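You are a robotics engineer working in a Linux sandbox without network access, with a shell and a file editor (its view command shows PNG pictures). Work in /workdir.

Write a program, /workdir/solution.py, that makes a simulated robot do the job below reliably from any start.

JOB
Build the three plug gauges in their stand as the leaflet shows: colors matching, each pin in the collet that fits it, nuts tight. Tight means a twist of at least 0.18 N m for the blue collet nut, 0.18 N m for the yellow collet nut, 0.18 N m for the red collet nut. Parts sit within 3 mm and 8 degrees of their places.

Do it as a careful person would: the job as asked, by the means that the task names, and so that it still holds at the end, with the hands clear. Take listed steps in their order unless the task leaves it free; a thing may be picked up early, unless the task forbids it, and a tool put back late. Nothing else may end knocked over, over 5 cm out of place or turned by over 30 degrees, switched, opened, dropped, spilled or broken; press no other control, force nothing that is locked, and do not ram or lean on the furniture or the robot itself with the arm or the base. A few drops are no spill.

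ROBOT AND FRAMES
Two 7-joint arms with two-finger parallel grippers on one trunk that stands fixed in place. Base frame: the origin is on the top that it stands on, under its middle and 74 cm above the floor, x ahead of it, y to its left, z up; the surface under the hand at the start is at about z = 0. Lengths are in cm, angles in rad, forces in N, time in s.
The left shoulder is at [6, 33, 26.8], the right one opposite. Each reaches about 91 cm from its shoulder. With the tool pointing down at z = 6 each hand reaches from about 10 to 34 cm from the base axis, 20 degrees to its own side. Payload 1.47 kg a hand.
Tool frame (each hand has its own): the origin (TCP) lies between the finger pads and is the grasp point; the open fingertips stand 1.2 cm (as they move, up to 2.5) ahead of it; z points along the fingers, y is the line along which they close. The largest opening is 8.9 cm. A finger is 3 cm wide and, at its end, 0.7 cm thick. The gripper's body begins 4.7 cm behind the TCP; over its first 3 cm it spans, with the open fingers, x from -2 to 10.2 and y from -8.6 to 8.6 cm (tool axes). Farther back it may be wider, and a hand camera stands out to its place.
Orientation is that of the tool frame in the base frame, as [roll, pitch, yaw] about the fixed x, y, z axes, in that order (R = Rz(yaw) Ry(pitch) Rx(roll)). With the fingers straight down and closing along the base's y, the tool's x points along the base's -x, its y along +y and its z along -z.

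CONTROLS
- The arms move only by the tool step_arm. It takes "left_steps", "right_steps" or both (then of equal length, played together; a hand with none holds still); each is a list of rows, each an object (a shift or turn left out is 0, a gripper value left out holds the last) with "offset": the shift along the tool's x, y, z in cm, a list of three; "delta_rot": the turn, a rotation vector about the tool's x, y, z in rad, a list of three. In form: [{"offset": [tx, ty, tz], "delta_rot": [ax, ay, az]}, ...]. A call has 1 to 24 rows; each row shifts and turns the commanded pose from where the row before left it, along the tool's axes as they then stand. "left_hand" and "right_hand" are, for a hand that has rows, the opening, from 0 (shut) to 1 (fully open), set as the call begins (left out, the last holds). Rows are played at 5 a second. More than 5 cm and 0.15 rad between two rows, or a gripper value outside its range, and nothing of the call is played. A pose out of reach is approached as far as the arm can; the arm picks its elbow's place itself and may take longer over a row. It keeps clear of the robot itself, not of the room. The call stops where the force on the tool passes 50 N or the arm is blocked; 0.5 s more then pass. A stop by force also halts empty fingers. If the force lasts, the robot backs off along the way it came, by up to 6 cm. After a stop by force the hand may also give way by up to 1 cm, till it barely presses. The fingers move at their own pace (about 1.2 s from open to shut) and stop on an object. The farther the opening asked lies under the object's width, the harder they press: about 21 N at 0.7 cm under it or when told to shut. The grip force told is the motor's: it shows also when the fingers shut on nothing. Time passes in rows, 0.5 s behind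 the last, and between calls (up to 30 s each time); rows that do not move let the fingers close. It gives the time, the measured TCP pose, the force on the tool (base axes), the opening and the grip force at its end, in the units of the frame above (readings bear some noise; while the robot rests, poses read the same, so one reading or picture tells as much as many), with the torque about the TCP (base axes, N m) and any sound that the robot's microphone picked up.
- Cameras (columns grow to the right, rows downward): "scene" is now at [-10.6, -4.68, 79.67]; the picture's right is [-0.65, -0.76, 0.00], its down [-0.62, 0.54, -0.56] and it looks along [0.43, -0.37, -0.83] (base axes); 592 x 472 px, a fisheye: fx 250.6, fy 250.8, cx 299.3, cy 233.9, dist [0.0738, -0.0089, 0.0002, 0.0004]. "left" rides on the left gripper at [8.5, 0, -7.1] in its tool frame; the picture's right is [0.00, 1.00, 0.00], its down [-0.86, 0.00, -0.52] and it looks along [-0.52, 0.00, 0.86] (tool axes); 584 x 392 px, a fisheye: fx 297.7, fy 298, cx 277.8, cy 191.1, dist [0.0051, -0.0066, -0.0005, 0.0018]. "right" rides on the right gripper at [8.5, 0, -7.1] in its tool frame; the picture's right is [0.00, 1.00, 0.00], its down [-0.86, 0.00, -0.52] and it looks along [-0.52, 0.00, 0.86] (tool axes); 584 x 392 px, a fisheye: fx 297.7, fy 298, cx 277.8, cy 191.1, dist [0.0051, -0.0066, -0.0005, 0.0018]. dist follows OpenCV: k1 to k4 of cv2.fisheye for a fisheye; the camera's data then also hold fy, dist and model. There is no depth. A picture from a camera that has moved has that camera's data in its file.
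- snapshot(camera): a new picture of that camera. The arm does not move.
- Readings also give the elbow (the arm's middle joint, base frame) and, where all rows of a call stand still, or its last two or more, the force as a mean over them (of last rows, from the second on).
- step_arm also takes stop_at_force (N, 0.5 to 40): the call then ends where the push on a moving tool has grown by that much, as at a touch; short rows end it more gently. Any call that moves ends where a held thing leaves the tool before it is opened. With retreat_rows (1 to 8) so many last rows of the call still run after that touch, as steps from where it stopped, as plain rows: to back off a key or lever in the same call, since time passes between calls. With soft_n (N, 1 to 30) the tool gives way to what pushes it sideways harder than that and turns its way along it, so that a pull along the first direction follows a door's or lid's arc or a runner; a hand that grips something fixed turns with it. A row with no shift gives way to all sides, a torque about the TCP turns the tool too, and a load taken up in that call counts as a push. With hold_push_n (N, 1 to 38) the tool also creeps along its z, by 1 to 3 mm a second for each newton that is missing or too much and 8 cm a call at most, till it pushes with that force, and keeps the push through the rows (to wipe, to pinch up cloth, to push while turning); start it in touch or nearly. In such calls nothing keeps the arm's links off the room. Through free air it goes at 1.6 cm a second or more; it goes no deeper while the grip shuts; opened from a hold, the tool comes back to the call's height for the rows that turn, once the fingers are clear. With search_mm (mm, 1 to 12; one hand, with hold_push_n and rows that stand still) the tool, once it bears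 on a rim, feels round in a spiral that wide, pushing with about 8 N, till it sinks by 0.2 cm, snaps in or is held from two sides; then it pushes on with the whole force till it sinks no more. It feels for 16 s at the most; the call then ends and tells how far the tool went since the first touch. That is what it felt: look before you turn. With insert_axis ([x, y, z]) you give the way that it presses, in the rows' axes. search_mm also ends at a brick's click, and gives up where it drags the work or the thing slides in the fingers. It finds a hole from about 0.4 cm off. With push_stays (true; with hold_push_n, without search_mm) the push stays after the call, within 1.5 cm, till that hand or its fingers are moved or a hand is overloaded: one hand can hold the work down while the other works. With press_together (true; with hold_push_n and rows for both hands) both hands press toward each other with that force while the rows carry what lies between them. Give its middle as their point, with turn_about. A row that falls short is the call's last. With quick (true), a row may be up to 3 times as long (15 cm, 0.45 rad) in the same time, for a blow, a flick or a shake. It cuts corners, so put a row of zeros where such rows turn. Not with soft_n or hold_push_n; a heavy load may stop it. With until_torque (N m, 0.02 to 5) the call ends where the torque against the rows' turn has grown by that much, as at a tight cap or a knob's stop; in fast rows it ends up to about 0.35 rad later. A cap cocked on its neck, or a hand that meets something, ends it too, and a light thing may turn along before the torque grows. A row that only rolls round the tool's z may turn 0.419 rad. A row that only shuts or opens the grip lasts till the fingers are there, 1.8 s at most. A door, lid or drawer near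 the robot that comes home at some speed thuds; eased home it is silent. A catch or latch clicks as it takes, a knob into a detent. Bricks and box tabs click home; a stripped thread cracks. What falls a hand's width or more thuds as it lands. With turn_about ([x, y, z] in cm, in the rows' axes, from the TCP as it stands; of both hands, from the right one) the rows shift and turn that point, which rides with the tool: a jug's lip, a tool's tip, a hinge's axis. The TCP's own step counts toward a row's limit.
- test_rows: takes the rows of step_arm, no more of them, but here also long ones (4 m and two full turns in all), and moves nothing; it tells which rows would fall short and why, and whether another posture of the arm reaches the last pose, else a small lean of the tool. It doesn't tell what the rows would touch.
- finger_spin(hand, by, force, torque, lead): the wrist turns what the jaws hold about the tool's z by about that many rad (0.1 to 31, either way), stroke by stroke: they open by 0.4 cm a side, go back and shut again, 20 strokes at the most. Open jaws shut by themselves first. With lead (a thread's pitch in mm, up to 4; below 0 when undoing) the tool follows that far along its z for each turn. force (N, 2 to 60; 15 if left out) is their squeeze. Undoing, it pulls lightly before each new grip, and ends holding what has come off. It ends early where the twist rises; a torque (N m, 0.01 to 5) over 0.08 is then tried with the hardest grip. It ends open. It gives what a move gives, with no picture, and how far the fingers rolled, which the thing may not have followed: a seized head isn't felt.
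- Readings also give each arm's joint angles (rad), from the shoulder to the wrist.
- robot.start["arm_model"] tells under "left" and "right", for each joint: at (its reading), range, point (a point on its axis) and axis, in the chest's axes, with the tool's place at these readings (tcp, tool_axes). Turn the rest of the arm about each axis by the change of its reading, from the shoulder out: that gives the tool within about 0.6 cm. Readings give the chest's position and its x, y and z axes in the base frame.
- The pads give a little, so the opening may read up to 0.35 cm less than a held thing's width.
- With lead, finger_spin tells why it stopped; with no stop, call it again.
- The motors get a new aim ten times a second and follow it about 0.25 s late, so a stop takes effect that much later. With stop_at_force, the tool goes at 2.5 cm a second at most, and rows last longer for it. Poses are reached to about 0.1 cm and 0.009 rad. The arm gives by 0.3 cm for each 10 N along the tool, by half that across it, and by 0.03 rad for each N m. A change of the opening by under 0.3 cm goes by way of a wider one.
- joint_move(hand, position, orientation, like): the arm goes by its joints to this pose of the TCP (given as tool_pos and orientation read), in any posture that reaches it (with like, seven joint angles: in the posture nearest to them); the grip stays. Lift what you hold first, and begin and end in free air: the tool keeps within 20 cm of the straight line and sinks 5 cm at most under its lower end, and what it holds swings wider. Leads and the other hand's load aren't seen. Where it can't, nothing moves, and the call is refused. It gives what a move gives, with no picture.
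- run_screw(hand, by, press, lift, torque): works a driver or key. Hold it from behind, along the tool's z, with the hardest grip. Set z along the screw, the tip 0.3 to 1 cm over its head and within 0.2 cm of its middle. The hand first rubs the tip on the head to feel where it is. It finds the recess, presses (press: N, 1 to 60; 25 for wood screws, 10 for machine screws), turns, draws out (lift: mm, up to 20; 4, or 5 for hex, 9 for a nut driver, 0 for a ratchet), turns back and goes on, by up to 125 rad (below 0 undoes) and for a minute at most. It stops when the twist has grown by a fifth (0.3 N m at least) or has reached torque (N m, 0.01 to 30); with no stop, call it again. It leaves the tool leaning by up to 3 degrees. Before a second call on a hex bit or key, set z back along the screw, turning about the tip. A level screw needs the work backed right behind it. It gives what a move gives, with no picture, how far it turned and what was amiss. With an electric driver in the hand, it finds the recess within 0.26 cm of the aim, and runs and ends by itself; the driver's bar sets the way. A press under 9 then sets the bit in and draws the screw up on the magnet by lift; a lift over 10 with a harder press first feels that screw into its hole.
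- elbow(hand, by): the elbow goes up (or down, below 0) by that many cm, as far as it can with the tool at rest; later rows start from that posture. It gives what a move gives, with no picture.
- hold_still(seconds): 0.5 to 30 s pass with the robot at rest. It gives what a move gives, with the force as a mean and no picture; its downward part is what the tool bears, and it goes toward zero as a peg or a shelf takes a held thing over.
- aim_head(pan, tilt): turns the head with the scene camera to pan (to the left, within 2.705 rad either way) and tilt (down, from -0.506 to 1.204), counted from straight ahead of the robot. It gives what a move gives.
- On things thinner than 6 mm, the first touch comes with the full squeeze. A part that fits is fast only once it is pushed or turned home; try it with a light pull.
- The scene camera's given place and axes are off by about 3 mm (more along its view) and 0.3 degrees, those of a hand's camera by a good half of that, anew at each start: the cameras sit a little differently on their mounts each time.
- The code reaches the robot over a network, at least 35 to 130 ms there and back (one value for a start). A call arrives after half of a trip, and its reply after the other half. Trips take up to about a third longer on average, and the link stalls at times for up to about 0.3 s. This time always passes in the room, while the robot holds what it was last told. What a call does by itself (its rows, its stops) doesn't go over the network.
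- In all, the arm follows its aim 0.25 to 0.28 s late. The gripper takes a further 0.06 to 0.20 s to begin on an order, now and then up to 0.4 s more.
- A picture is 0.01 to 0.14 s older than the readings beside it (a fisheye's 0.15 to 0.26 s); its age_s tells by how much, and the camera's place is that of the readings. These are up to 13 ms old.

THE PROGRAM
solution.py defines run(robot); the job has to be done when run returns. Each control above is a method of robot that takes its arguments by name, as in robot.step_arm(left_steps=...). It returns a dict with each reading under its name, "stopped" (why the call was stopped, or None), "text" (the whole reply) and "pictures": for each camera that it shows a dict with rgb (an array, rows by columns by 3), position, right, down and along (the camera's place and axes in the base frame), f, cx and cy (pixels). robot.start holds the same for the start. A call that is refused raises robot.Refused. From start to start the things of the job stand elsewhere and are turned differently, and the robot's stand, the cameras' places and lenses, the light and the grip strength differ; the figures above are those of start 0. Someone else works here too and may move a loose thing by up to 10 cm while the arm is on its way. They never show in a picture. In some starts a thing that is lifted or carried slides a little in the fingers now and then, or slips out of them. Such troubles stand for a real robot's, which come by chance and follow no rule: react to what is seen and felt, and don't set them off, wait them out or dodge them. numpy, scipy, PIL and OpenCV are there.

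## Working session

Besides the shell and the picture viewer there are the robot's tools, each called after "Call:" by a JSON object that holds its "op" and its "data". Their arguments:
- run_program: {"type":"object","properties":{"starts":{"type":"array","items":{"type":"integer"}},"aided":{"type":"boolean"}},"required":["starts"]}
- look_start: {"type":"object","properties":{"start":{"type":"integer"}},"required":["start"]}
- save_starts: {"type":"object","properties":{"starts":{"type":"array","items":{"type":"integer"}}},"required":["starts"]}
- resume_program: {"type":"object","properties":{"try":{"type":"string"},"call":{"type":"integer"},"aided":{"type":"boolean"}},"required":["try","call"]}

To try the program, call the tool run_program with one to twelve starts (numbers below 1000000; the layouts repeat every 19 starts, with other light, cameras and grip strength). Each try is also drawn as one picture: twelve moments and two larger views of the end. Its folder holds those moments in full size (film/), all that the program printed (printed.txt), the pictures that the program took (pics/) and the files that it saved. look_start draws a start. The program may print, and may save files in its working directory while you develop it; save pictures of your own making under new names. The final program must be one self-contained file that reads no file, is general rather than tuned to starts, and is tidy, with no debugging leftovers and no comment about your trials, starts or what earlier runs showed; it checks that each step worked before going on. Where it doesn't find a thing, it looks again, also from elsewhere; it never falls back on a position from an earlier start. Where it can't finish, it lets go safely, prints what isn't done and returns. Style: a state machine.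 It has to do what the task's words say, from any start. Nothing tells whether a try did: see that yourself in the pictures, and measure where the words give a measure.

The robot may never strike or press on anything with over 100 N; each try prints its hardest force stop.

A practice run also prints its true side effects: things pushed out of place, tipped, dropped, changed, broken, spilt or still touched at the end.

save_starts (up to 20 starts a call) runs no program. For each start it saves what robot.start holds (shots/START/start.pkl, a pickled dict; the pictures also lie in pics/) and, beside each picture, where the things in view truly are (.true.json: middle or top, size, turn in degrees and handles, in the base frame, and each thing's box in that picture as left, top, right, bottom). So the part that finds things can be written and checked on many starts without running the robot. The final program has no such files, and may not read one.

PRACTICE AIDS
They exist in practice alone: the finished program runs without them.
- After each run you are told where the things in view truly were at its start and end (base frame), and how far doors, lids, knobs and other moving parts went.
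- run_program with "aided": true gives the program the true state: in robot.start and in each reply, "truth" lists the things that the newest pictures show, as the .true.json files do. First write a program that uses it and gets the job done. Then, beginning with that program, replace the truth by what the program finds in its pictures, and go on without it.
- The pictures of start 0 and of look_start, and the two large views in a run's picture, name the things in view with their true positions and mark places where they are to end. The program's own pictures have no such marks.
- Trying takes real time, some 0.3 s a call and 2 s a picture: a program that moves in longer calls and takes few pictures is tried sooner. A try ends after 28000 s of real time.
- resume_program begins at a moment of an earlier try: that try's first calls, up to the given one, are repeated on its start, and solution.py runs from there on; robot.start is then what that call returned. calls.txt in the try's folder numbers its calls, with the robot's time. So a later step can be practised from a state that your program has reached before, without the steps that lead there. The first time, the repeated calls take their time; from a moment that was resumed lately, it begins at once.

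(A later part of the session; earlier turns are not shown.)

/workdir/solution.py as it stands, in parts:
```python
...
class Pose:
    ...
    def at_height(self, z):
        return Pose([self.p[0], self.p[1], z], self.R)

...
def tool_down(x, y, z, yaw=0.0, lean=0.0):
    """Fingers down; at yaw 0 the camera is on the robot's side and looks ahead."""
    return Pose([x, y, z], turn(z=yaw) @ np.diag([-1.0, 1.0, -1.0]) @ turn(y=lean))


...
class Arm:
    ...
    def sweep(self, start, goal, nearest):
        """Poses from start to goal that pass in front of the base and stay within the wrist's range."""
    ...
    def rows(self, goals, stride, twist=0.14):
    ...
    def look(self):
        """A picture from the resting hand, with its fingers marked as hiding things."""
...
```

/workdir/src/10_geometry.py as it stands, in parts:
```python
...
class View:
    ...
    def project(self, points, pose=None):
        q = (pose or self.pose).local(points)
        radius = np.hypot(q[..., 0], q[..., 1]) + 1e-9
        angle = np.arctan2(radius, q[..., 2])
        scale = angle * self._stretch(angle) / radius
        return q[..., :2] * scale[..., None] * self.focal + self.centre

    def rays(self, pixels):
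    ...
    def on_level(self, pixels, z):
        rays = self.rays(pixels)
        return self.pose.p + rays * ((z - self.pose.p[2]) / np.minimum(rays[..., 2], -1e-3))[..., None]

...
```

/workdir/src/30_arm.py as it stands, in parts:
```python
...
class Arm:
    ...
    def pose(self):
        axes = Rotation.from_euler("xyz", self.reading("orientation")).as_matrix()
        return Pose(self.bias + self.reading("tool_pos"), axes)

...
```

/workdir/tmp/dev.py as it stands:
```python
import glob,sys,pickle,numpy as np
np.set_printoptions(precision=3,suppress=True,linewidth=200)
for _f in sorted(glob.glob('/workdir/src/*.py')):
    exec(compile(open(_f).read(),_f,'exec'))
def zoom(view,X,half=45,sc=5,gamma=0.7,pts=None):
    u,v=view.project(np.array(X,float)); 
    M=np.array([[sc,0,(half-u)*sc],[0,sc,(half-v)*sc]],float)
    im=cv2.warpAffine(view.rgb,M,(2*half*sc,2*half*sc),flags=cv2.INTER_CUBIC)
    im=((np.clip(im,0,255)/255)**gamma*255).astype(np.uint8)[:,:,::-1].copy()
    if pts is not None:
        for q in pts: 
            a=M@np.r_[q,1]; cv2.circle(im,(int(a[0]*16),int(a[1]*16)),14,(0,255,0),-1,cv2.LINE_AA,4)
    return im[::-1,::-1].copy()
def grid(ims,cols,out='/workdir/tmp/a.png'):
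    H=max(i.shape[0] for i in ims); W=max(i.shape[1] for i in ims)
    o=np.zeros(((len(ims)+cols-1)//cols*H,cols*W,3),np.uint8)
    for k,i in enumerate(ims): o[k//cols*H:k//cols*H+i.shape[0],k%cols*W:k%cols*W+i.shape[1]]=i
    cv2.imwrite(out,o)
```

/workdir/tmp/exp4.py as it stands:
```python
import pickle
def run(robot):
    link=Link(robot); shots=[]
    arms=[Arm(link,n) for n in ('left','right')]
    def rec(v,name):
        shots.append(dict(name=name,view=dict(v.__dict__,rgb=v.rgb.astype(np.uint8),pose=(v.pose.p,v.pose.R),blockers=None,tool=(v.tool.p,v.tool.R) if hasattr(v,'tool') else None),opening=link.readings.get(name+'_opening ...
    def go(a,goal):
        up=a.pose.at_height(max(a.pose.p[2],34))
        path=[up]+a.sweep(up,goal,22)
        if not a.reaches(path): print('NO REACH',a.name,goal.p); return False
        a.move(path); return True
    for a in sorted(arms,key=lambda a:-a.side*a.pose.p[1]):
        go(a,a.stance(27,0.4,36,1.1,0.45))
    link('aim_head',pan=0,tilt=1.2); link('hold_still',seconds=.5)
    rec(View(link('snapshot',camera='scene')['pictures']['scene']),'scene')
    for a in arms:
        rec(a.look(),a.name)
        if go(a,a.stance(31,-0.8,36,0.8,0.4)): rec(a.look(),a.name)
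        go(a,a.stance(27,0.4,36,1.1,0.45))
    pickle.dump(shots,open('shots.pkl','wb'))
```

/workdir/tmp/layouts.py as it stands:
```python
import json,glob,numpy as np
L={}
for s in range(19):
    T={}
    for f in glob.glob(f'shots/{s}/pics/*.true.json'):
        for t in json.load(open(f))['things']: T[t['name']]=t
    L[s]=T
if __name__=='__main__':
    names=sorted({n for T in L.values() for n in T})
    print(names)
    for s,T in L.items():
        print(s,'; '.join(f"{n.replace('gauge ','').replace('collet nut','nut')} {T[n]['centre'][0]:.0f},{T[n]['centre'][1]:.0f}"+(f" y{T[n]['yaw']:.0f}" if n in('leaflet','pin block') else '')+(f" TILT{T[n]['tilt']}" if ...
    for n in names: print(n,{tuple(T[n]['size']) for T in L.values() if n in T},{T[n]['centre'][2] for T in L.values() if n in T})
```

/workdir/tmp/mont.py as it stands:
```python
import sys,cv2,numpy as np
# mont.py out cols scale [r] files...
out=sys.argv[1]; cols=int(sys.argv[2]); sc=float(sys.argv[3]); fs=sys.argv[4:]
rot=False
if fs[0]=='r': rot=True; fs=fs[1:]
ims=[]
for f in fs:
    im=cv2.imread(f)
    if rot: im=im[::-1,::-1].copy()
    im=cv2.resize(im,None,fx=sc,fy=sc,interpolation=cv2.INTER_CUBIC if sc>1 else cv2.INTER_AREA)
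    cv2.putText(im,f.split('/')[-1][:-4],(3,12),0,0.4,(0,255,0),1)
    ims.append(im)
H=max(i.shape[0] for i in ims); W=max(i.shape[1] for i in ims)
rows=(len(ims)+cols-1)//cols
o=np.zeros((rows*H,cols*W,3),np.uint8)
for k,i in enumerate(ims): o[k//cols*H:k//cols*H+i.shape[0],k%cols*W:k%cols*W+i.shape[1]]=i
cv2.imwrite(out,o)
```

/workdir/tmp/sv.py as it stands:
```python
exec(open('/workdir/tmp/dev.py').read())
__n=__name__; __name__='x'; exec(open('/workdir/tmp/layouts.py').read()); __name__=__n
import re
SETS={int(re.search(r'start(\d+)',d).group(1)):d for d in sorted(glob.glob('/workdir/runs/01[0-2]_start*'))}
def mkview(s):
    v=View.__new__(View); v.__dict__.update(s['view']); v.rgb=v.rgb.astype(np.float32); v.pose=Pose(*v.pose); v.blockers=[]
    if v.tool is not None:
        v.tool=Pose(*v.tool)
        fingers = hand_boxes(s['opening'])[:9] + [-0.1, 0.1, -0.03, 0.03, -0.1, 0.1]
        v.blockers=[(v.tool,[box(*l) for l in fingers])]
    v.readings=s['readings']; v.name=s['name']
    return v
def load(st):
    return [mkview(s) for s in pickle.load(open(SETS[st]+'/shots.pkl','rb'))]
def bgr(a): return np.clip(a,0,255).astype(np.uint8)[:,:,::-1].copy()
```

View /workdir/tmp/a.png

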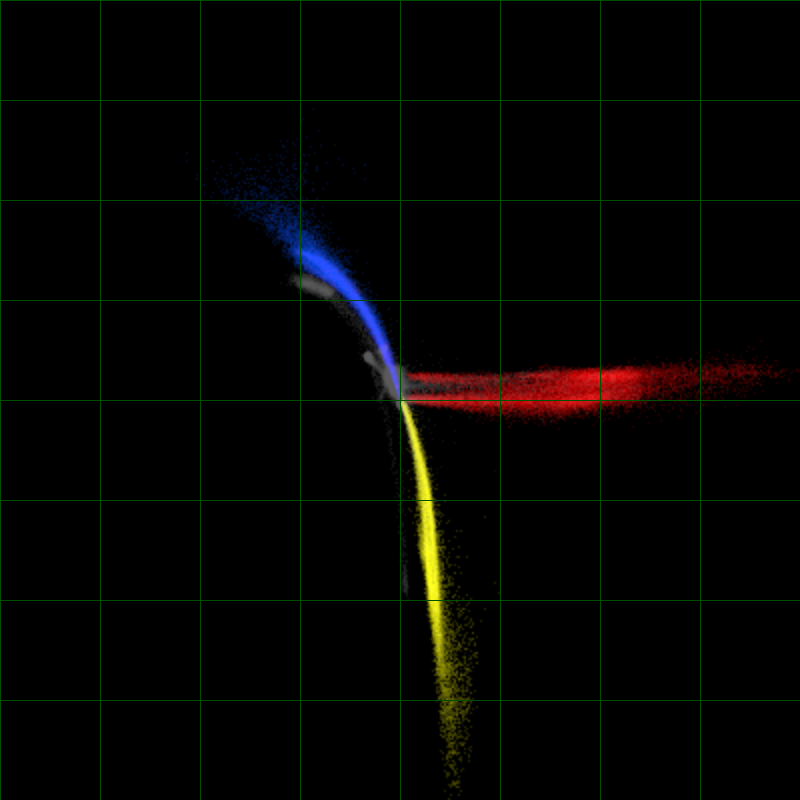

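```bash
cd /workdir; cat tmp/dims.py | head -60; cat tmp/exp3.py | head -120
```

```text
exec(open('tmp/dev.py').read())
from scipy.optimize import least_squares
from scipy.spatial import cKDTree
S=pickle.load(open('runs/005_start9/shots.pkl','rb'))
V=[View(s) for s in S]
def stand(d):
    pitch,zp,zt,w,x0,x1,a,b,c,e=d
    sol=[column(w,zp,zt,6,(0,k*pitch)) for k in(-1,0,1)]
    marks=[rectangle(x0,x1,k*pitch+a,k*pitch+b,zp+.02) for k in(-1,0,1)]+[rectangle(x0,x1,k*pitch+c,k*pitch+e,zp+.02) for k in(-1,0,1)]
    return Shape(sol,marks,spacing=0.3)
d=np.array([8,1.1,3.7,4,-3.8,-2.6,-2.8,.85,1.0,2.8])
def dimfit(items_of,d,it=2):
    for _ in range(it):
        E=[Edges(*i,2) for i in items_of(d)]
        def res(d):
            out=[]
            for e,(v,c,sh,p) in zip(E,items_of(d)):
                pts,o,al=sh.edges(p.local(c.p)); uv=v.project(p.apply(pts),c)
                j=cKDTree(uv).query(e.pixels)[1]
                t=unit(v.project(p.apply(pts[j]+.02*al[j]),c)-uv[j]); n=t[:,::-1]*[1,-1]; n*=np.sign(np.sum(n*e.normal,1))[:,None]
                out.append(np.sum((uv[j]-e.pixels)*n,1)*e.weight)
            return np.concatenate(out)
        r=least_squares(res,d,loss='cauchy',f_scale=.4,diff_step=None,x_scale=.1,jac=lambda d:np.column_stack([(res(d+s)-res(d-s))/.02 for s in np.eye(len(d))*.01]),max_nfev=8); d=r.x
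    return d,np.median(np.abs(r.fun))
NOM=Pose([8.5,0,-7.1],np.array([[0,1,0],[-.8566,0,-.516],[-.516,0,.8566]]).T)
NOM.R=Rotation.from_matrix(NOM.R).as_matrix()
def tool(i,src):
    return Pose(S[i]['tcp'],S[i]['R']) if src=='tool' else V[i].pose@NOM.inverse()
if __name__=='__main__':
  X={}
  for it in range(2):
    for h,idx in (('right',range(11)),('left',range(23,33))):
        for src in ('tool','cam'):
            sh=stand(d)
            def arr(x): return [(V[i],tool(i,src)@NOM.nudged(x[3:9]),sh,upright(21.6+x[0],x[1],0,x[2])) for i in idx]
            f=Fit(arr,[1,1,.05,.2,.2,.2,.004,.004,.004],(6,5,4,3,2,2)); X[h,src]=f.x
            print(h,src,f.x,f.support,np.median(np.abs(f.error)),np.array([np.median(np.abs(e.misfit(v,c,p))) for e,(v,c,_,p) in zip(f.edges,arr(f.x))]))
    def items(q):
        sh=stand(q[:10]); out=[]
        for k,(h,idx) in enumerate((('right',range(0,11,2)),('left',range(23,33,2)))):
            x=X[h,'cam']+np.r_[q[10+5*k:12+5*k],0,q[12+5*k:15+5*k],0,0,0]
            out+=[(V[i],tool(i,'cam')@NOM.nudged(x[3:9]),sh,upright(21.6+x[0],x[1],0,x[2])) for i in idx]
        return out
    q,m=dimfit(items,np.r_[d,np.zeros(10)],1); d=q[:10]; print(q,m)
NOM=Pose([8.5,0,-7.1],Rotation.from_matrix(np.array([[0,1,0],[-.8566,0,-.516],[-.516,0,.8566]]).T).as_matrix())
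MOUNT={'right':NOM.nudged(np.array([0.048,-0.152,0.011,-0.005,-0.003,-0.001])),'left':NOM.nudged(np.array([0.116,0.017,-0.338,-0.002,-0.005,0.001]))}
OFF={'right':np.array([-.055,.03,0]),'left':np.array([.03,.07,0])}
HANDLE=Shape([column(2.38,.1,5.85,6),column(2.28,5.85,8.05),column(2.28,8.05,8.2,top_width=2.08)],spacing=.1)
COLLET=Shape([column(1.57,.08,2.05),column(2.06,2.05,2.87)],spacing=.1)
NUT=Shape([column(3.14,.04,1.87),column(3.04,1.87,2.22,top_width=2.82)],spacing=.1)
def say(r,h):
    print('   ',(r['stopped'] or '')[:70],'|',r[h+'_tool_pos'],r[h+'_orientation'],'F',r[h+'_ft_force'],r[h+'_ft_torque'],'o',r[h+'_opening'],r[h+'_finger_force'],{k:v for k,v in r.items() if not k.startswith(('left','right','chest','head','text','truth','pictures','stopped'))})
def run(robot):
    b=R0(robot)
    def go(h,p,yaw,**k): return b.go(h,p,down(yaw),meas=True,**k)
    def exact(h,p,yaw):
        for i in range(4):
            go(h,p,yaw,pad=1)
            if np.linalg.norm((b.pose(h)[0]-p)[:2])<.06: break
    def rel(h,dz,n=1,**k):
        r=b.call('step_arm',**{h+'_steps':[{'offset':[0,0,dz/n]}]*n},**k); say(r,h); return r
    def view(h,tag):
        rel(h,0,2); p=b.snap(h,tag); v=View(p); v.pose=(v.pose@NOM.inverse()@MOUNT[h]).shifted(*OFF[h]); return v
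    def truth(n):
        for t in b.shots[-1]['truth'] or []:
            if t['name']==n: print('   TRUTH',t); return t
    def locate(h,shape,xy,yaw=0,z=0):
        v=view(h,'locate')
        f=Fit(lambda x:[(v,v.pose,shape,upright(xy[0]+x[0],xy[1]+x[1],z,yaw+x[2]))],[.3,.3,.1]); print('fit',f.x,f.support)
        return np.array(xy)+f.x[:2]
    def pick(h,xy,z,yaw,w):
        exact(h,[*xy,z+3.5],yaw); exact(h,[*xy,z],yaw)
        rel(h,0,4,**{h+'_hand':0}); view(h,'gripped'); rel(h,-4,2); view(h,'lifted')
    def insert(h,xy,z,yaw,depth,name):
        go(h,[*b.pose(h)[0][:2],22],yaw); go(h,[*xy,22],yaw); exact(h,[*xy,z+1.2],yaw); exact(h,[*xy,z+.3],yaw); view(h,'above')
        r=rel(h,depth+.8,12,stop_at_force=5)
        if r[h+'_tool_pos'][2]>z-.3:
            r=rel(h,0,3,hold_push_n=12,search_mm=3)
        else: r=rel(h,0,5,hold_push_n=12)
        view(h,'in'); truth(name)
    go('left',[25,55,32],0)
    h='right'; sock=np.array([21.50,-7.99]); y=np.radians(-29+90-60)
    go(h,[22,27,25],y); go(h,[22,27,12],y,grip=.55)
    xy=locate(h,HANDLE,[22,27],y); pick(h,xy,6.2,y,2.4)
    insert(h,sock,6.2+3.8,0,2.6,'red gauge handle')
    rel(h,0,4,right_hand=.55); rel(h,-8,2)
    go(h,[30.6,9.8,18],0); go(h,[30.6,9.8,7],0)
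    xy=locate(h,COLLET,[30.6,9.8]); pick(h,xy,4.65,0,2.06)
    insert(h,sock,4.65+9.4,0,2.05,'red collet')
    rel(h,0,4,right_hand=.5); rel(h,-5,2)
    go(h,[25.9,-31.6,20],0); go(h,[25.9,-31.6,12],0,grip=.35); view(h,'pins')
    pick(h,[25.9,-31.58],7.4,0,1.2)
    insert(h,sock,7.4-.5+10.25,0,3,'thick gauge pin')
    rel(h,0,4,right_hand=.5); rel(h,-8,2)
    go('right',[28,-45,30],0)
    h='left'
    go(h,[25,20,28],0); go(h,[16.5,-21.2,24],0); go(h,[16.5,-21.2,7],0,grip=.6)
    xy=locate(h,NUT,[16.5,-21.2]); pick(h,xy,2.85,0,3.2)
    go(h,[*xy,22],0); go(h,[*sock,22],0); exact(h,[*sock,2.85+13.6+.4],0); view(h,'above')
    r=rel(h,6,20,stop_at_force=4); view(h,'on'); truth('red collet nut')
    r=rel(h,0,4,hold_push_n=4); view(h,'on'); truth('red collet nut')
    for i in range(4):
        r=b.call('finger_spin',hand=h,by=6.28,force=15,torque=0.25,lead=1.5); say(r,h); view(h,'spin'); truth('red collet nut')
    print(r['text'][-300:])
    b.save()
```

```bash
cd /workdir; cat > tmp/t6.py <<'E'
exec(open('/workdir/tmp/sv.py').read())
ims=[]
V=load(1)
ims.append(zoom(V[0],[0,0,0],50,5)[::-1,::-1]); ims.append(zoom(V[2],[3,0,0],62,4)); ims.append(zoom(V[4],[3,0,0],62,4))
grid(ims,3)
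print(V[0].pose.p)
for v in V: print(v.name,v.pose.p)
import json
print(json.load(open('shots/1/pics/000_scene.true.json'))['things'][:2])
s=pickle.load(open('shots/1/start.pkl','rb')); print(s.keys()); print(s['arm_model'].keys()); print(s['arm_model']['left'])
E
python3 tmp/t6.py
```

```text
[-10.41  -0.01  78.22]
scene [-10.41  -0.01  78.22]
left [29.734 43.161 46.141]
left [22.511 10.633 45.376]
right [ 29.632 -43.05   46.136]
right [ 22.477 -11.041  45.759]
[{'name': 'blue gauge handle', 'centre': [9.9, 10.7, 4.1], 'size': [2.4, 2.8, 8.2], 'yaw': 55.0, 'tilt': 0, 'foot_top_z': [0.0, 8.2], 'box': [214, 280, 230, 294]}, {'name': 'blue collet', 'centre': [1.4, 17.9, 1.5], 'size': [2.1, 2.1, 2.9], 'yaw': 40.0, 'tilt': 0, 'foot_top_z': [0.0, 2.9], 'box': [212, 320, 221, 327]}]
dict_keys(['stopped', 'text', 't', 'left_tool_pos', 'left_orientation', 'left_ft_force', 'left_ft_torque', 'left_opening', 'left_finger_force', 'left_joint angles', 'left_elbow', 'right_tool_pos', 'right_orientation', 'right_ft_force', 'right_ft_torque', 'right_opening', 'right_finger_force', 'right_joint angles', 'right_elbow', 'chest position', 'chest axes', 'head pan, tilt', 'pictures', 'arm_model'])
dict_keys(['left', 'right'])
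{'at': [0.93497, -0.36861, -0.28117, 2.03261, -0.10071, 1.46485, -2.45865], 'range': [[-3.05433, 3.05433], [-2.02458, 2.05949], [-3.05433, 3.05433], [-0.05236, 3.15905], [-3.05433, 3.05433], [-1.65806, 3.10669], [-3.05433, 3.05433]], 'point': [[6.0, 33.0, 0.0], [6.0, 33.0, 0.0], [-0.27, 41.5, 27.34], [3.7, 38.58, 29.15], [31.25, 17.18, 33.2], [31.25, 17.18, 33.2], [37.15, 12.39, 23.5]], 'axis': [[0.0, 0.0, -1.0], [0.8046, 0.5938, 0.0], [0.214, -0.29, -0.9328], [0.6193, 0.7788, -0.1], [-0.7717, 0.6272, 0.1058], [0.6307, 0.776, 0.0], [0.0, 0.0, 1.0]], 'slides': [False, False, False, False, False, False, False], 'tcp': [37.15, 12.39, 8.52], 'tool_axes': [[-1.0, -0.0004, 0.0], [-0.0004, 1.0, 0.0], [0.0, 0.0, -1.0]]}
```

View /workdir/tmp/a.png

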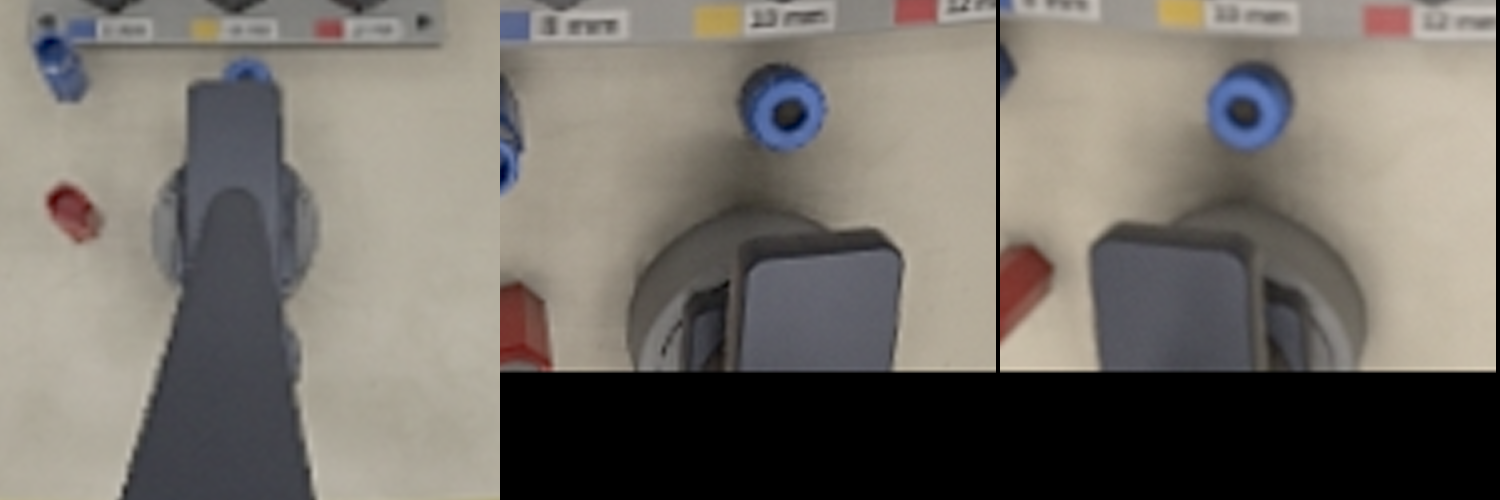

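```bash
cd /workdir; cat > tmp/t7.py <<'E'
exec(open('/workdir/tmp/sv.py').read())
V=load(1)
def px(v,X,half,sc,q,flip=True):
    u=v.project(np.array(X,float)); q=np.array(q,float)
    if flip: q=2*half*sc-1-q
    return u-half+q/sc
def tri(obs):
    A=np.zeros((3,3)); b=np.zeros(3)
    for v,p in obs:
        d=v.rays(p); M=np.eye(3)-np.outer(d,d); A+=M; b+=M@v.pose.p
    return np.linalg.solve(A,b)
a=lambda q:(V[2],px(V[2],[3,0,0],62,4,[q[0]-500,q[1]])); c=lambda q:(V[4],px(V[4],[3,0,0],62,4,[q[0]-1000,q[1]]))
s=lambda q:(V[0],px(V[0],[0,0,0],50,5,q,False))
print(tri([a((748,260)),c((1091,250))]),tri([a((902,250)),c((1250,255))]))
print(tri([a((748,260)),c((1091,250)),s((188,83))]))
print(tri([a((742,238)),c((1112,222))]),tri([a((890,228)),c((1245,228))]))
print(V[2].on_level(a((770,203))[1],0),V[4].on_level(c((1240,200))[1],0),V[0].on_level(s((152,225))[1],3),V[0].on_level(s((318,225))[1],3))
E
python3 tmp/t7.py; ls runs/010_start1/ runs/010_start1/film | head -30
```

```text
[ 7.133  2.507 10.976] [ 7.065 -2.621 10.602]
[ 7.459  2.795 11.563]
[7.359 2.356 9.276] [ 7.713 -2.361 10.019]
[ 4.901 -0.859  0.   ] [5.102 0.189 0.   ] [1.09  5.891 3.   ] [ 1.099 -4.087  3.   ]
runs/010_start1/:
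calls.txt
film
film.png
pics
printed.txt
shots.pkl
solution.py

runs/010_start1/film:
00_0s.png
01_8s.png
02_8s.png
03_11s.png
04_11s.png
05_16s.png
06_16s.png
07_22s.png
08_22s.png
09_28s.png
10_28s.png
11_31s.png
```

```bash
cd /workdir; python3 tmp/mont.py tmp/a.png 2 1 runs/010_start1/film/00_0s.png runs/010_start1/film/11_31s.png; python3 -c "
import cv2; print(cv2.imread('runs/010_start1/film/00_0s.png').shape, cv2.imread('runs/010_start1/film.png').shape)"; ls runs/010_start1/film
```

```text
(400, 640, 3) (1000, 1280, 3)
00_0s.png
01_8s.png
02_8s.png
03_11s.png
04_11s.png
05_16s.png
06_16s.png
07_22s.png
08_22s.png
09_28s.png
10_28s.png
11_31s.png
```

View /workdir/runs/010_start1/film.png

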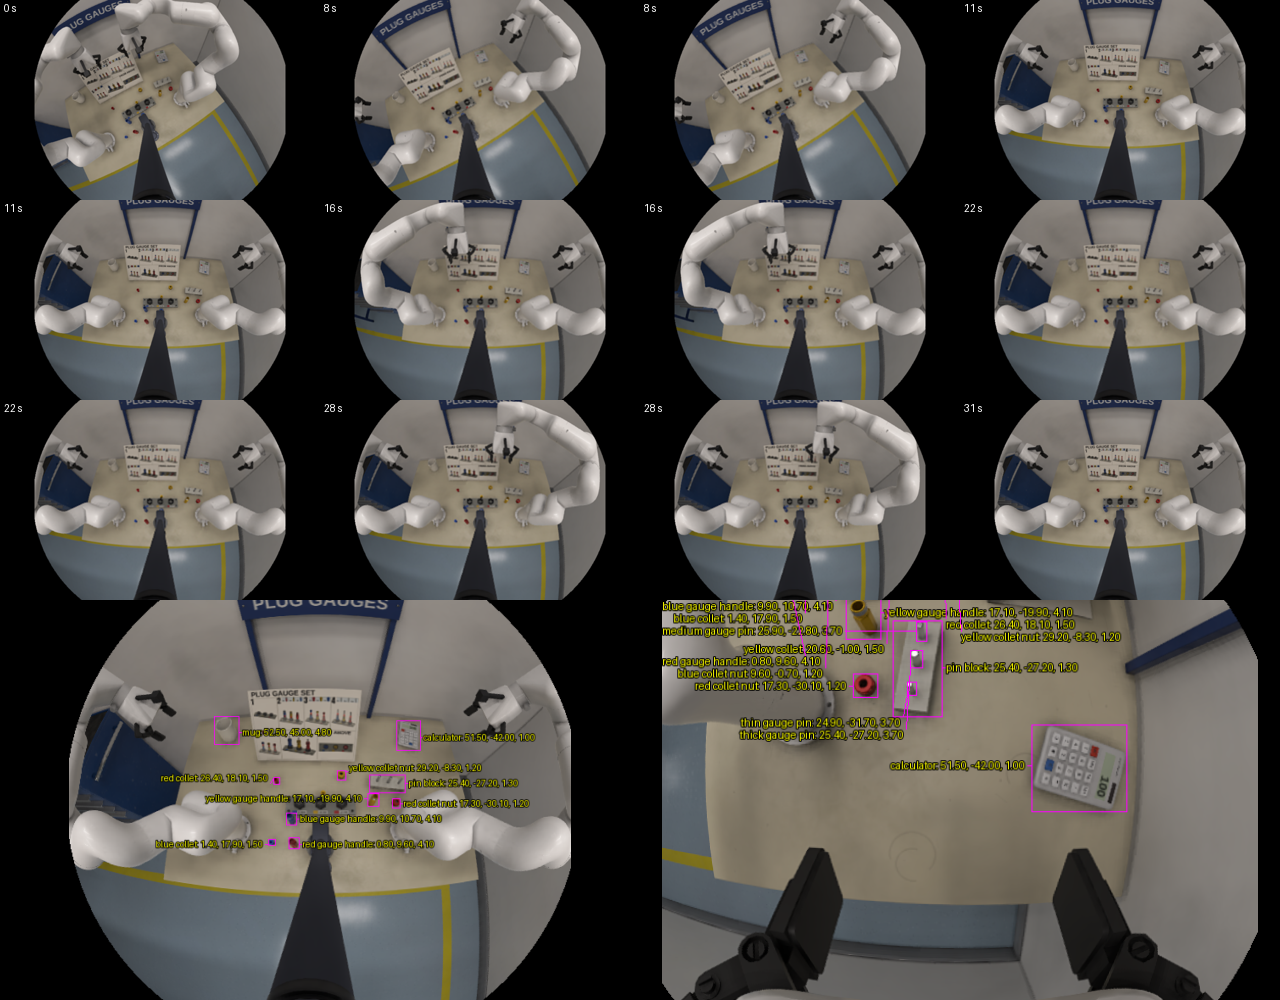

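```bash
cd /workdir; python3 - <<'E'
s=open('tmp/exp4.py').read()
s=s.replace("    pickle.dump(shots","""    if abs(arms[0].pose.p[0])>0 and robot.start['truth'] and any(t['name']=='leaflet' and t['centre'][1]<-20 for t in robot.start['truth']):
        a=arms[0]
        for g in (tool_down(22,12,30,-2.2,-0.45),tool_down(18,14,22,-2.0,-0.5)):
            if go(a,g): rec(a.look(),a.name)
        for z in (30,20,14,10,6):
            out=[]
            for x in (16,14,12,10,8,6,4):
                g=tool_down(x,0,z,np.pi); up=a.pose.at_height(32)
                r=link('test_rows',left_steps=a.rows([up]+a.sweep(up,g.at_height(32),22)+[g],400,4))
                out.append('ok' if 'every row is in reach' in r['text'] else 'NO'); last=r['text']
            print(z,out)
        print(last[:400])
    pickle.dump(shots""")
open('tmp/exp5.py','w').write(s)
E
cat src/*.py tmp/exp5.py > solution.py
```

```text
(no output)
```

Call:
{"op": "run_program", "data": {"starts": [28,12,16,36,18], "aided": true}}

```text
start 28: the program ran to its end; ended at 29 s after 23 calls; force stops 0; side effects: none; picture: runs/012_start28/film.png
truly, at the start (base frame, cm): blue gauge handle middle [32.5, 17.4, 4.1], turned -13.0 degrees; blue collet middle [19.5, 18.9, 1.5], turned -153.0 degrees; thin gauge pin middle [25.5, -36.1, 3.7], turned -96.0 degrees; yellow gauge handle middle [40.4, -4.1, 4.1], turned -89.0 degrees; yellow collet middle [6.0, 22.4, 1.5], turned -31.0 degrees; medium gauge pin middle [26.4, -27.1, 3.7], turned -96.0 degrees; red gauge handle middle [22.1, 27.0, 4.1], turned -29.0 degrees; red collet middle [30.6, 9.8, 1.5], turned -60.0 degrees; thick gauge pin middle [25.9, -31.6, 3.7], turned -96.0 degrees; blue collet nut middle [39.4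, -37.0, 1.2], turned -54.0 degrees; yellow collet nut middle [38.5, -14.8, 1.2], turned 60.0 degrees; red collet nut middle [16.5, -21.2, 1.2], turned -15.0 degrees; leaflet middle [54.5, -6.2, 13.3], turned -89.0 degrees; pin block middle [25.9, -31.6, 1.3], turned -96.0 degrees
truly, at the end (base frame, cm): blue gauge handle middle [32.5, 17.4, 4.1], turned -13.0 degrees; blue collet middle [19.5, 18.9, 1.5], turned -153.0 degrees; thin gauge pin middle [25.5, -36.1, 3.7], turned -96.0 degrees; yellow gauge handle middle [40.4, -4.1, 4.1], turned -89.0 degrees; yellow collet middle [6.0, 22.4, 1.5], turned -31.0 degrees; medium gauge pin middle [26.4, -27.1, 3.7], turned -96.0 degrees; red gauge handle middle [22.1, 27.0, 4.1], turned -29.0 degrees; red collet middle [30.6, 9.8, 1.5], turned -60.0 degrees; thick gauge pin middle [25.9, -31.6, 3.7], turned -96.0 degrees; blue collet nut middle [39.4, -37.0, 1.2], turned -54.0 degrees; yellow collet nut middle [38.5, -14.8, 1.2], turned 60.0 degrees; red collet nut middle [16.5, -21.2, 1.2], turned -15.0 degrees; pin block middle [25.9, -31.6, 1.3], turned -96.0 degrees; mug middle [57.5, 45.0, 4.8], turned 50.0 degrees; calculator middle [56.5, -42.0, 1.0], turned -104.0 degrees

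start 12: the program ran to its end; ended at 28 s after 23 calls; force stops 0; side effects: none; picture: runs/012_start12/film.png
truly, at the start (base frame, cm): blue gauge handle middle [22.2, 31.7, 4.1], turned -166.0 degrees; blue collet middle [15.1, 16.2, 1.5], turned -15.0 degrees; thin gauge pin middle [37.5, -23.5, 3.7], turned -119.0 degrees; yellow gauge handle middle [38.7, 10.3, 4.1], turned -57.0 degrees; yellow collet middle [27.6, 26.8, 1.5], turned 61.0 degrees; medium gauge pin middle [41.8, -15.6, 3.7], turned -119.0 degrees; red gauge handle middle [37.9, -0.1, 4.1], turned 27.0 degrees; red collet middle [31.6, 10.5, 1.5], turned -111.0 degrees; thick gauge pin middle [39.7, -19.5, 3.7], turned -119.0 degrees; blue collet nut middle [36.5, -40.7, 1.2], turned -123.0 degrees; yellow collet nut middle [36.7, -5.9, 1.2], turned -35.0 degrees; red collet nut middle [25.3, -35.2, 1.2], turned -94.0 degrees; leaflet middle [59.9, 5.7, 13.3], turned -88.0 degrees; pin block middle [39.7, -19.5, 1.3], turned -119.0 degrees; mug middle [62.5, 40.0, 4.8], turned 50.0 degrees
truly, at the end (base frame, cm): blue gauge handle middle [22.2, 31.7, 4.1], turned -166.0 degrees; blue collet middle [15.1, 16.2, 1.5], turned -15.0 degrees; thin gauge pin middle [37.5, -23.5, 3.7], turned -119.0 degrees; yellow gauge handle middle [38.7, 10.3, 4.1], turned -57.0 degrees; yellow collet middle [27.6, 26.8, 1.5], turned 61.0 degrees; medium gauge pin middle [41.8, -15.6, 3.7], turned -119.0 degrees; red gauge handle middle [37.9, -0.1, 4.1], turned 27.0 degrees; red collet middle [31.6, 10.5, 1.5], turned -111.0 degrees; thick gauge pin middle [39.7, -19.5, 3.7], turned -119.0 degrees; blue collet nut middle [36.5, -40.7, 1.2], turned -123.0 degrees; yellow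 collet nut middle [36.7, -5.9, 1.2], turned -35.0 degrees; red collet nut middle [25.3, -35.2, 1.2], turned -94.0 degrees; pin block middle [39.7, -19.5, 1.3], turned -119.0 degrees; mug middle [62.5, 40.0, 4.8], turned 50.0 degrees

start 16: the program ran to its end; ended at 52 s after 68 calls; force stops 0; side effects: none; picture: runs/012_start16/film.png
truly, at the start (base frame, cm): blue gauge handle middle [5.3, -8.2, 4.1], turned 37.0 degrees; blue collet middle [9.6, 9.3, 1.5], turned -164.0 degrees; thin gauge pin middle [36.6, -53.4, 3.7], turned -78.0 degrees; yellow gauge handle middle [37.6, -27.9, 4.1], turned -171.0 degrees; yellow collet middle [41.9, -20.6, 1.5], turned 46.0 degrees; medium gauge pin middle [34.7, -44.7, 3.7], turned -78.0 degrees; red gauge handle middle [28.5, 0.9, 4.1], turned 134.0 degrees; red collet middle [36.8, 1.3, 1.5], turned -21.0 degrees; thick gauge pin middle [35.7, -49.0, 3.7], turned -78.0 degrees; blue collet nut middle [26.7, -43.2, 1.2], turned -121.0 degrees; yellow collet nut middle [41.5, -63.2, 1.2], turned -164.0 degrees; red collet nut middle [25.4, -66.4, 1.2], turned -119.0 degrees; leaflet middle [57.8, -24.5, 13.3], turned -83.0 degrees; mug middle [62.5, 20.0, 4.8], turned 50.0 degrees; pin block middle [35.7, -49.0, 1.3], turned -78.0 degrees
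truly, at the end (base frame, cm): blue gauge handle middle [5.3, -8.2, 4.1], turned 37.0 degrees; blue collet middle [9.6, 9.3, 1.5], turned -164.0 degrees; thin gauge pin middle [36.6, -53.4, 3.7], turned -78.0 degrees; yellow gauge handle middle [37.6, -27.9, 4.1], turned -171.0 degrees; yellow collet middle [41.9, -20.6, 1.5], turned 46.0 degrees; medium gauge pin middle [34.7, -44.7, 3.7], turned -78.0 degrees; red gauge handle middle [28.5, 0.9, 4.1], turned 134.0 degrees; red collet middle [36.8, 1.3, 1.5], turned -21.0 degrees; thick gauge pin middle [35.7, -49.0, 3.7], turned -78.0 degrees; blue collet nut middle [26.7, -43.2, 1.2], turned -121.0 degrees; yellow collet nut middle [41.5, -63.2, 1.2], turned -164.0 degrees; red collet nut middle [25.4, -66.4, 1.2], turned -119.0 degrees; pin block middle [35.7, -49.0, 1.3], turned -78.0 degrees; leaflet middle [57.8, -24.5, 13.3], turned -83.0 degrees
30 ['ok', 'ok', 'ok', 'ok', 'ok', 'ok', 'ok']
20 ['ok', 'ok', 'ok', 'ok', 'ok', 'ok', 'ok']
14 ['ok', 'ok', 'ok', 'ok', 'ok', 'ok', 'NO']
10 ['ok', 'ok', 'ok', 'ok', 'ok', 'ok', 'NO']
6 ['ok', 'ok', 'ok', 'ok', 'ok', 'NO', 'NO']
left hand would fall short: row 5 (row 5: the arm would meet the robot's body; short by 9.0 cm and 0.0 rad; no clear posture reaches the last pose from here; it does with the tool turned by [0.0, 0.262, 0.0] rad about the base axes)

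start 36: the program ran to its end; ended at 29 s after 23 calls; force stops 0; side effects: none; picture: runs/012_start36/film.png
truly, at the start (base frame, cm): blue gauge handle middle [12.1, 12.1, 4.1], turned 34.0 degrees; blue collet middle [40.7, -9.8, 1.5], turned -113.0 degrees; thin gauge pin middle [34.5, -43.6, 3.7], turned -53.0 degrees; yellow gauge handle middle [39.0, 3.3, 4.1], turned -153.0 degrees; yellow collet middle [18.1, 7.8, 1.5], turned -153.0 degrees; medium gauge pin middle [29.1, -36.4, 3.7], turned -53.0 degrees; red gauge handle middle [12.0, -5.4, 4.1], turned -167.0 degrees; red collet middle [28.5, 4.9, 1.5], turned 83.0 degrees; thick gauge pin middle [31.8, -40.0, 3.7], turned -53.0 degrees; blue collet nut middle [35.7, -18.1, 1.2], turned 161.0 degrees; yellow collet nut middle [16.3, -14.9, 1.2], turned 31.0 degrees; red collet nut middle [39.6, -2.9, 1.2], turned 109.0 degrees; pin block middle [31.8, -40.0, 1.3], turned -53.0 degrees; leaflet middle [59.6, -10.6, 13.3], turned -92.0 degrees; mug middle [62.5, 30.0, 4.8], turned 50.0 degrees
truly, at the end (base frame, cm): blue gauge handle middle [12.1, 12.1, 4.1], turned 34.0 degrees; blue collet middle [40.7, -9.8, 1.5], turned -113.0 degrees; thin gauge pin middle [34.5, -43.6, 3.7], turned -53.0 degrees; yellow gauge handle middle [39.0, 3.3, 4.1], turned -153.0 degrees; yellow collet middle [18.1, 7.8, 1.5], turned -153.0 degrees; medium gauge pin middle [29.1, -36.4, 3.7], turned -53.0 degrees; red gauge handle middle [12.0, -5.4, 4.1], turned -167.0 degrees; red collet middle [28.5, 4.9, 1.5], turned 83.0 degrees; thick gauge pin middle [31.8, -40.0, 3.7], turned -53.0 degrees; blue collet nut middle [35.7, -18.1, 1.2], turned 161.0 degrees; yellow collet nut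 middle [16.3, -14.9, 1.2], turned 31.0 degrees; red collet nut middle [39.6, -2.9, 1.2], turned 109.0 degrees; pin block middle [31.8, -40.0, 1.3], turned -53.0 degrees

start 18: the program ran to its end; ended at 31 s after 23 calls; force stops 0; side effects: none; picture: runs/012_start18/film.png
truly, at the start (base frame, cm): blue gauge handle middle [34.9, -1.0, 4.1], turned -143.0 degrees; blue collet middle [44.7, 2.5, 1.5], turned 111.0 degrees; thin gauge pin middle [40.0, -25.3, 3.7], turned -88.0 degrees; yellow gauge handle middle [44.0, 35.1, 4.1], turned -69.0 degrees; yellow collet middle [19.7, 33.4, 1.5], turned -13.0 degrees; medium gauge pin middle [39.8, -16.3, 3.7], turned -88.0 degrees; red gauge handle middle [32.5, 33.4, 4.1], turned -64.0 degrees; red collet middle [39.3, 33.3, 1.5], turned -15.0 degrees; thick gauge pin middle [39.9, -20.8, 3.7], turned -88.0 degrees; blue collet nut middle [20.3, -29.0, 1.2], turned -43.0 degrees; yellow collet nut middle [32.4, -12.5, 1.2], turned 71.0 degrees; red collet nut middle [38.2, -8.4, 1.2], turned -71.0 degrees; leaflet middle [59.8, 2.2, 13.3], turned -96.0 degrees; pin block middle [39.9, -20.8, 1.3], turned -88.0 degrees; calculator middle [61.5, -37.0, 1.0], turned -104.0 degrees
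truly, at the end (base frame, cm): blue gauge handle middle [34.9, -1.0, 4.1], turned -143.0 degrees; blue collet middle [44.7, 2.5, 1.5], turned 111.0 degrees; thin gauge pin middle [40.0, -25.3, 3.7], turned -88.0 degrees; yellow gauge handle middle [44.0, 35.1, 4.1], turned -69.0 degrees; yellow collet middle [19.7, 33.4, 1.5], turned -13.0 degrees; medium gauge pin middle [39.8, -16.3, 3.7], turned -88.0 degrees; red gauge handle middle [32.5, 33.4, 4.1], turned -64.0 degrees; red collet middle [39.3, 33.3, 1.5], turned -15.0 degrees; thick gauge pin middle [39.9, -20.8, 3.7], turned -88.0 degrees; blue collet nut middle [20.3, -29.0, 1.2], turned -43.0 degrees; yellow collet nut middle [32.4, -12.5, 1.2], turned 71.0 degrees; red collet nut middle [38.2, -8.4, 1.2], turned -71.0 degrees; pin block middle [39.9, -20.8, 1.3], turned -88.0 degrees; mug middle [62.5, 50.0, 4.8], turned 50.0 degrees
```

```bash
cd /workdir; cat > tmp/t8.py <<'E'
exec(open('/workdir/tmp/sv.py').read())
V=load(16)
ims=[]
for v in V[5:]:
    im=zoom(v,[0,0,8],110,4,.6)
    u=v.project(np.array([0,0,8.]))
    for P in [[x,0,z] for x in(-10,-5,0,5,10) for z in(0,5,10,15,20)]:
        q=880-1-(v.project(np.array(P,float))-u+110)*4
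        cv2.circle(im,tuple(q.astype(int)),3,(0,255,0),-1); cv2.putText(im,f'{P[0]},{P[2]}',tuple(q.astype(int)),0,.4,(0,255,0))
    ims.append(im)
grid(ims,2)
E
python3 tmp/t8.py
```

```text
(no output)
```

View /workdir/tmp/a.png

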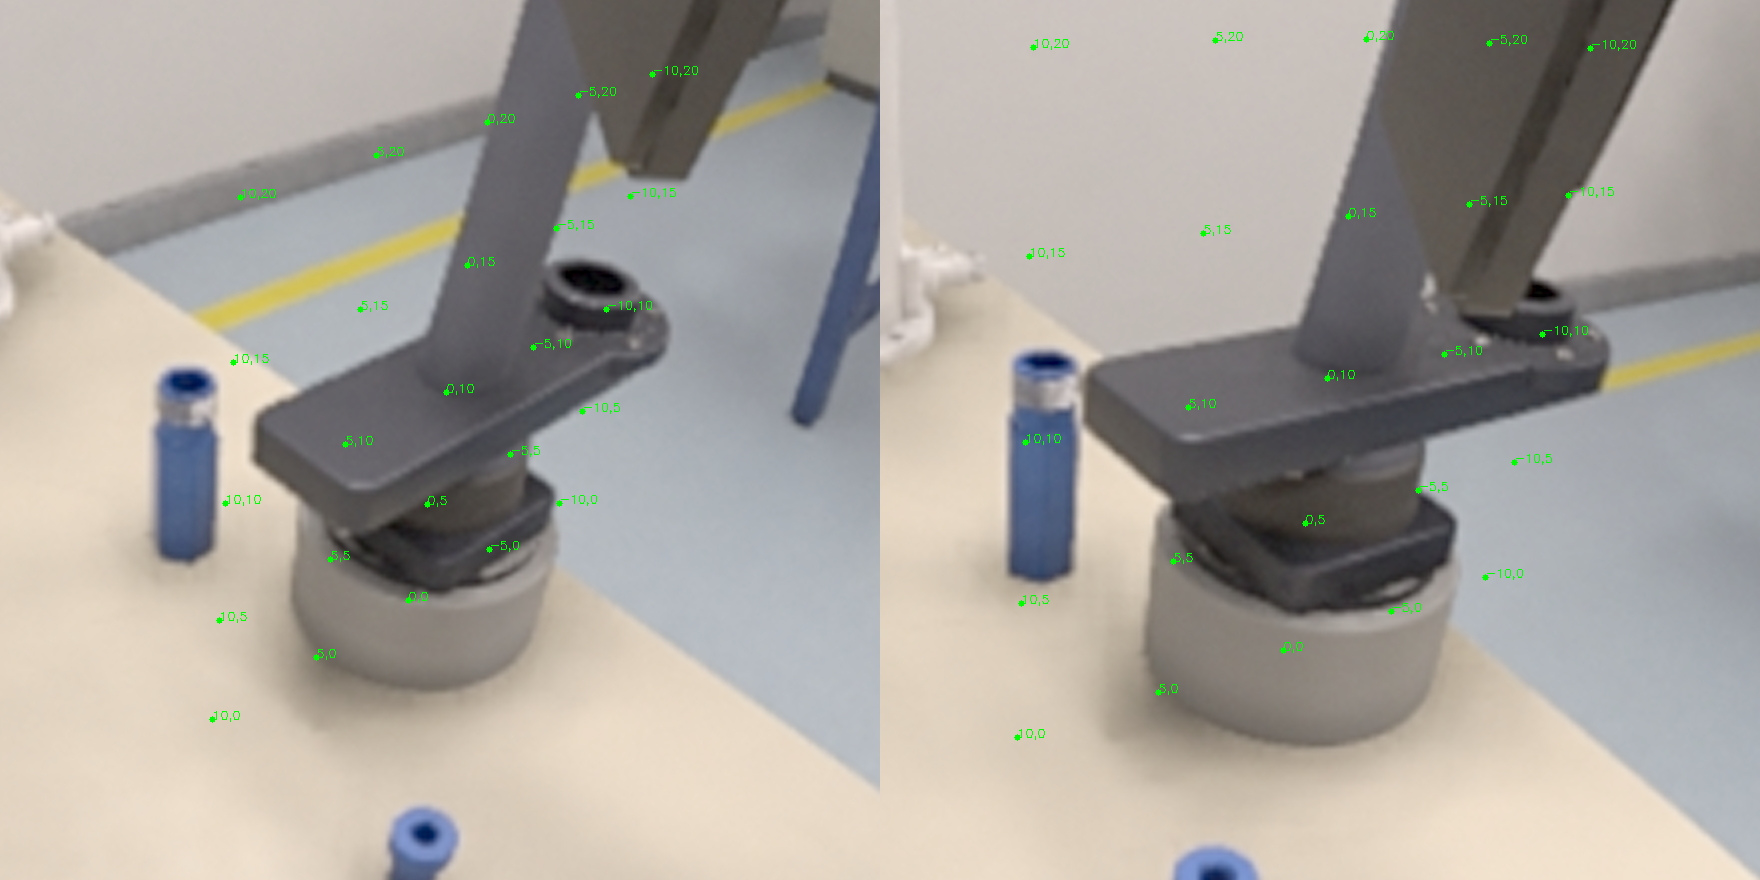

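```bash
cd /workdir
tail -22 runs/008_start9/printed.txt | cut -c1-420; tail -12 runs/008_start9/calls.txt | cut -c1-200; python3 - <<'E'
exec(open('tmp/sv.py').read())
for st in (1,14,0):
    for v in load(st)[1:]:
        r=v.readings; print(st,v.name,r[v.name+'_joint angles'],r[v.name+'_elbow'])
E
```

```text
     | [21.51, -8.05, 11.72] [-3.142, -0.002, 3.137] F [-0.3, 1.0, 5.0] [0.05, -0.01, 0.01] o 3.07 28.4 {'t': 144.1}
   TRUTH {'name': 'red collet nut', 'centre': [21.5, -8.0, 10.0], 'size': [3.2, 3.2, 2.3], 'yaw': -15.0, 'tilt': 0, 'foot_top_z': [8.8, 11.2]}
     | [21.46, -7.95, 11.54] [3.141, -0.007, 3.141] F [-0.8, 0.2, -0.5] [0.0, 0.02, 0.03] o 4.72 0.1 {'t': 172.0, 'fingers rolled': 6.283, 'strokes': 3}
     | [21.45, -7.95, 11.54] [3.141, -0.007, 3.141] F [0.8, -0.4, 0.2] [0.02, 0.01, 0.02] o 4.72 0.2 {'t': 172.9}
   TRUTH {'name': 'red collet nut', 'centre': [21.5, -8.0, 9.8], 'size': [3.2, 3.2, 2.3], 'yaw': -14.0, 'tilt': 0, 'foot_top_z': [8.7, 11.0]}
     | [21.57, -8.11, 11.35] [3.124, -0.005, -3.131] F [-0.4, 0.1, -0.1] [0.0, -0.02, -0.01] o 4.72 0.0 {'t': 201.4, 'fingers rolled': 6.283, 'strokes': 3}
     | [21.57, -8.11, 11.35] [3.124, -0.005, -3.131] F [-0.1, 0.2, -0.1] [-0.04, 0.02, -0.02] o 4.72 0.0 {'t': 202.4}
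   TRUTH {'name': 'red collet nut', 'centre': [21.5, -8.0, 9.7], 'size': [3.2, 3.2, 2.3], 'yaw': -14.0, 'tilt': 0, 'foot_top_z': [8.5, 10.8]}
     | [21.53, -8.11, 11.21] [3.119, 0.003, -3.135] F [0.2, 0.5, -0.6] [0.0, -0.02, -0.01] o 4.72 0.1 {'t': 230.9, 'fingers rolled': 6.283, 'strokes': 3}
     | [21.53, -8.11, 11.21] [3.119, 0.005, -3.135] F [0.4, 0.6, 0.7] [-0.02, 0.03, 0.03] o 4.72 0.0 {'t': 231.8}
   TRUTH {'name': 'red collet nut', 'centre': [21.5, -8.0, 9.5], 'size': [3.2, 3.2, 2.3], 'yaw': -13.0, 'tilt': 0, 'foot_top_z': [8.4, 10.7]}
    the twist at the wrist rose to the torque asked for | [21.56, -8.1, 11.18] [3.126, -0.002, 2.976] F [-0.2, 0.6, -0.2] [-0.04, 0.0, -0.01] o 4.66 0.0 {'t': 244.9, 'fingers rolled': 0.035, 'strokes': 2}
     | [21.56, -8.1, 11.18] [3.126, -0.004, 2.976] F [-0.3, -0.6, 0.5] [0.0, 0.01, -0.02] o 4.66 0.1 {'t': 245.8}
   TRUTH {'name': 'red collet nut', 'centre': [21.5, -8.0, 9.5], 'size': [3.2, 3.2, 2.3], 'yaw': -16.0, 'tilt': 0, 'foot_top_z': [8.4, 10.7]}
 -0.679, 2.375, -0.777, 2.039, -2.576]
right_elbow: [-4.76, -59.71, 34.13]
chest position: [-0.02, 0.01, 26.81]
chest axes: [[1.0, 0.0, 0.0], [0.0, 1.0, 0.0], [0.0, 0.0, 1.0]]
head pan, tilt: [0.033, 1.201]
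fingers rolled: 0.035
strokes: 2
stopped: the twist at the wrist rose to the torque asked for
128 172.0 s finger_spin
129 172.9 s step_arm
130 173.0 s snapshot
131 201.4 s finger_spin
132 202.4 s step_arm
133 202.4 s snapshot
134 230.9 s finger_spin
135 231.8 s step_arm
136 231.9 s snapshot
137 244.9 s finger_spin
138 245.8 s step_arm
139 245.9 s snapshot
1 left [0.3, -0.682, -0.778, 2.079, -0.035, 1.751, -1.911] [-7.89, 41.05, 51.71]
1 left [0.981, -0.316, -0.302, 1.972, 0.166, 1.782, -2.424] [4.96, 37.41, 56.18]
1 right [0.386, -0.745, -0.812, 2.082, -0.082, 1.754, -1.845] [-8.56, -43.02, 50.72]
1 right [1.114, -0.342, -0.412, 1.97, 0.133, 1.784, -2.388] [5.26, -38.7, 56.19]
14 left [0.461, -0.794, -0.757, 2.14, -0.072, 1.721, -1.751] [-8.49, 44.55, 50.08]
14 left [1.171, -0.347, -0.456, 1.967, 0.124, 1.782, -2.375] [6.05, 38.77, 55.92]
14 right [0.176, -0.635, -0.618, 2.136, 0.066, 1.724, -1.951] [-7.09, -38.46, 52.82]
14 right [0.817, -0.3, -0.169, 1.957, 0.195, 1.798, -2.457] [4.09, -36.47, 56.3]
0 left [0.173, -0.62, -0.71, 2.084, 0.023, 1.745, -1.993] [-7.02, 38.85, 52.9]
0 left [0.836, -0.307, -0.19, 1.962, 0.194, 1.796, -2.461] [4.41, 36.84, 56.26]
0 right [0.37, -0.74, -0.806, 2.086, -0.075, 1.747, -1.852] [-8.32, -42.46, 50.76]
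0 right [1.073, -0.333, -0.374, 1.963, 0.15, 1.791, -2.396] [5.2, -38.29, 56.43]
```

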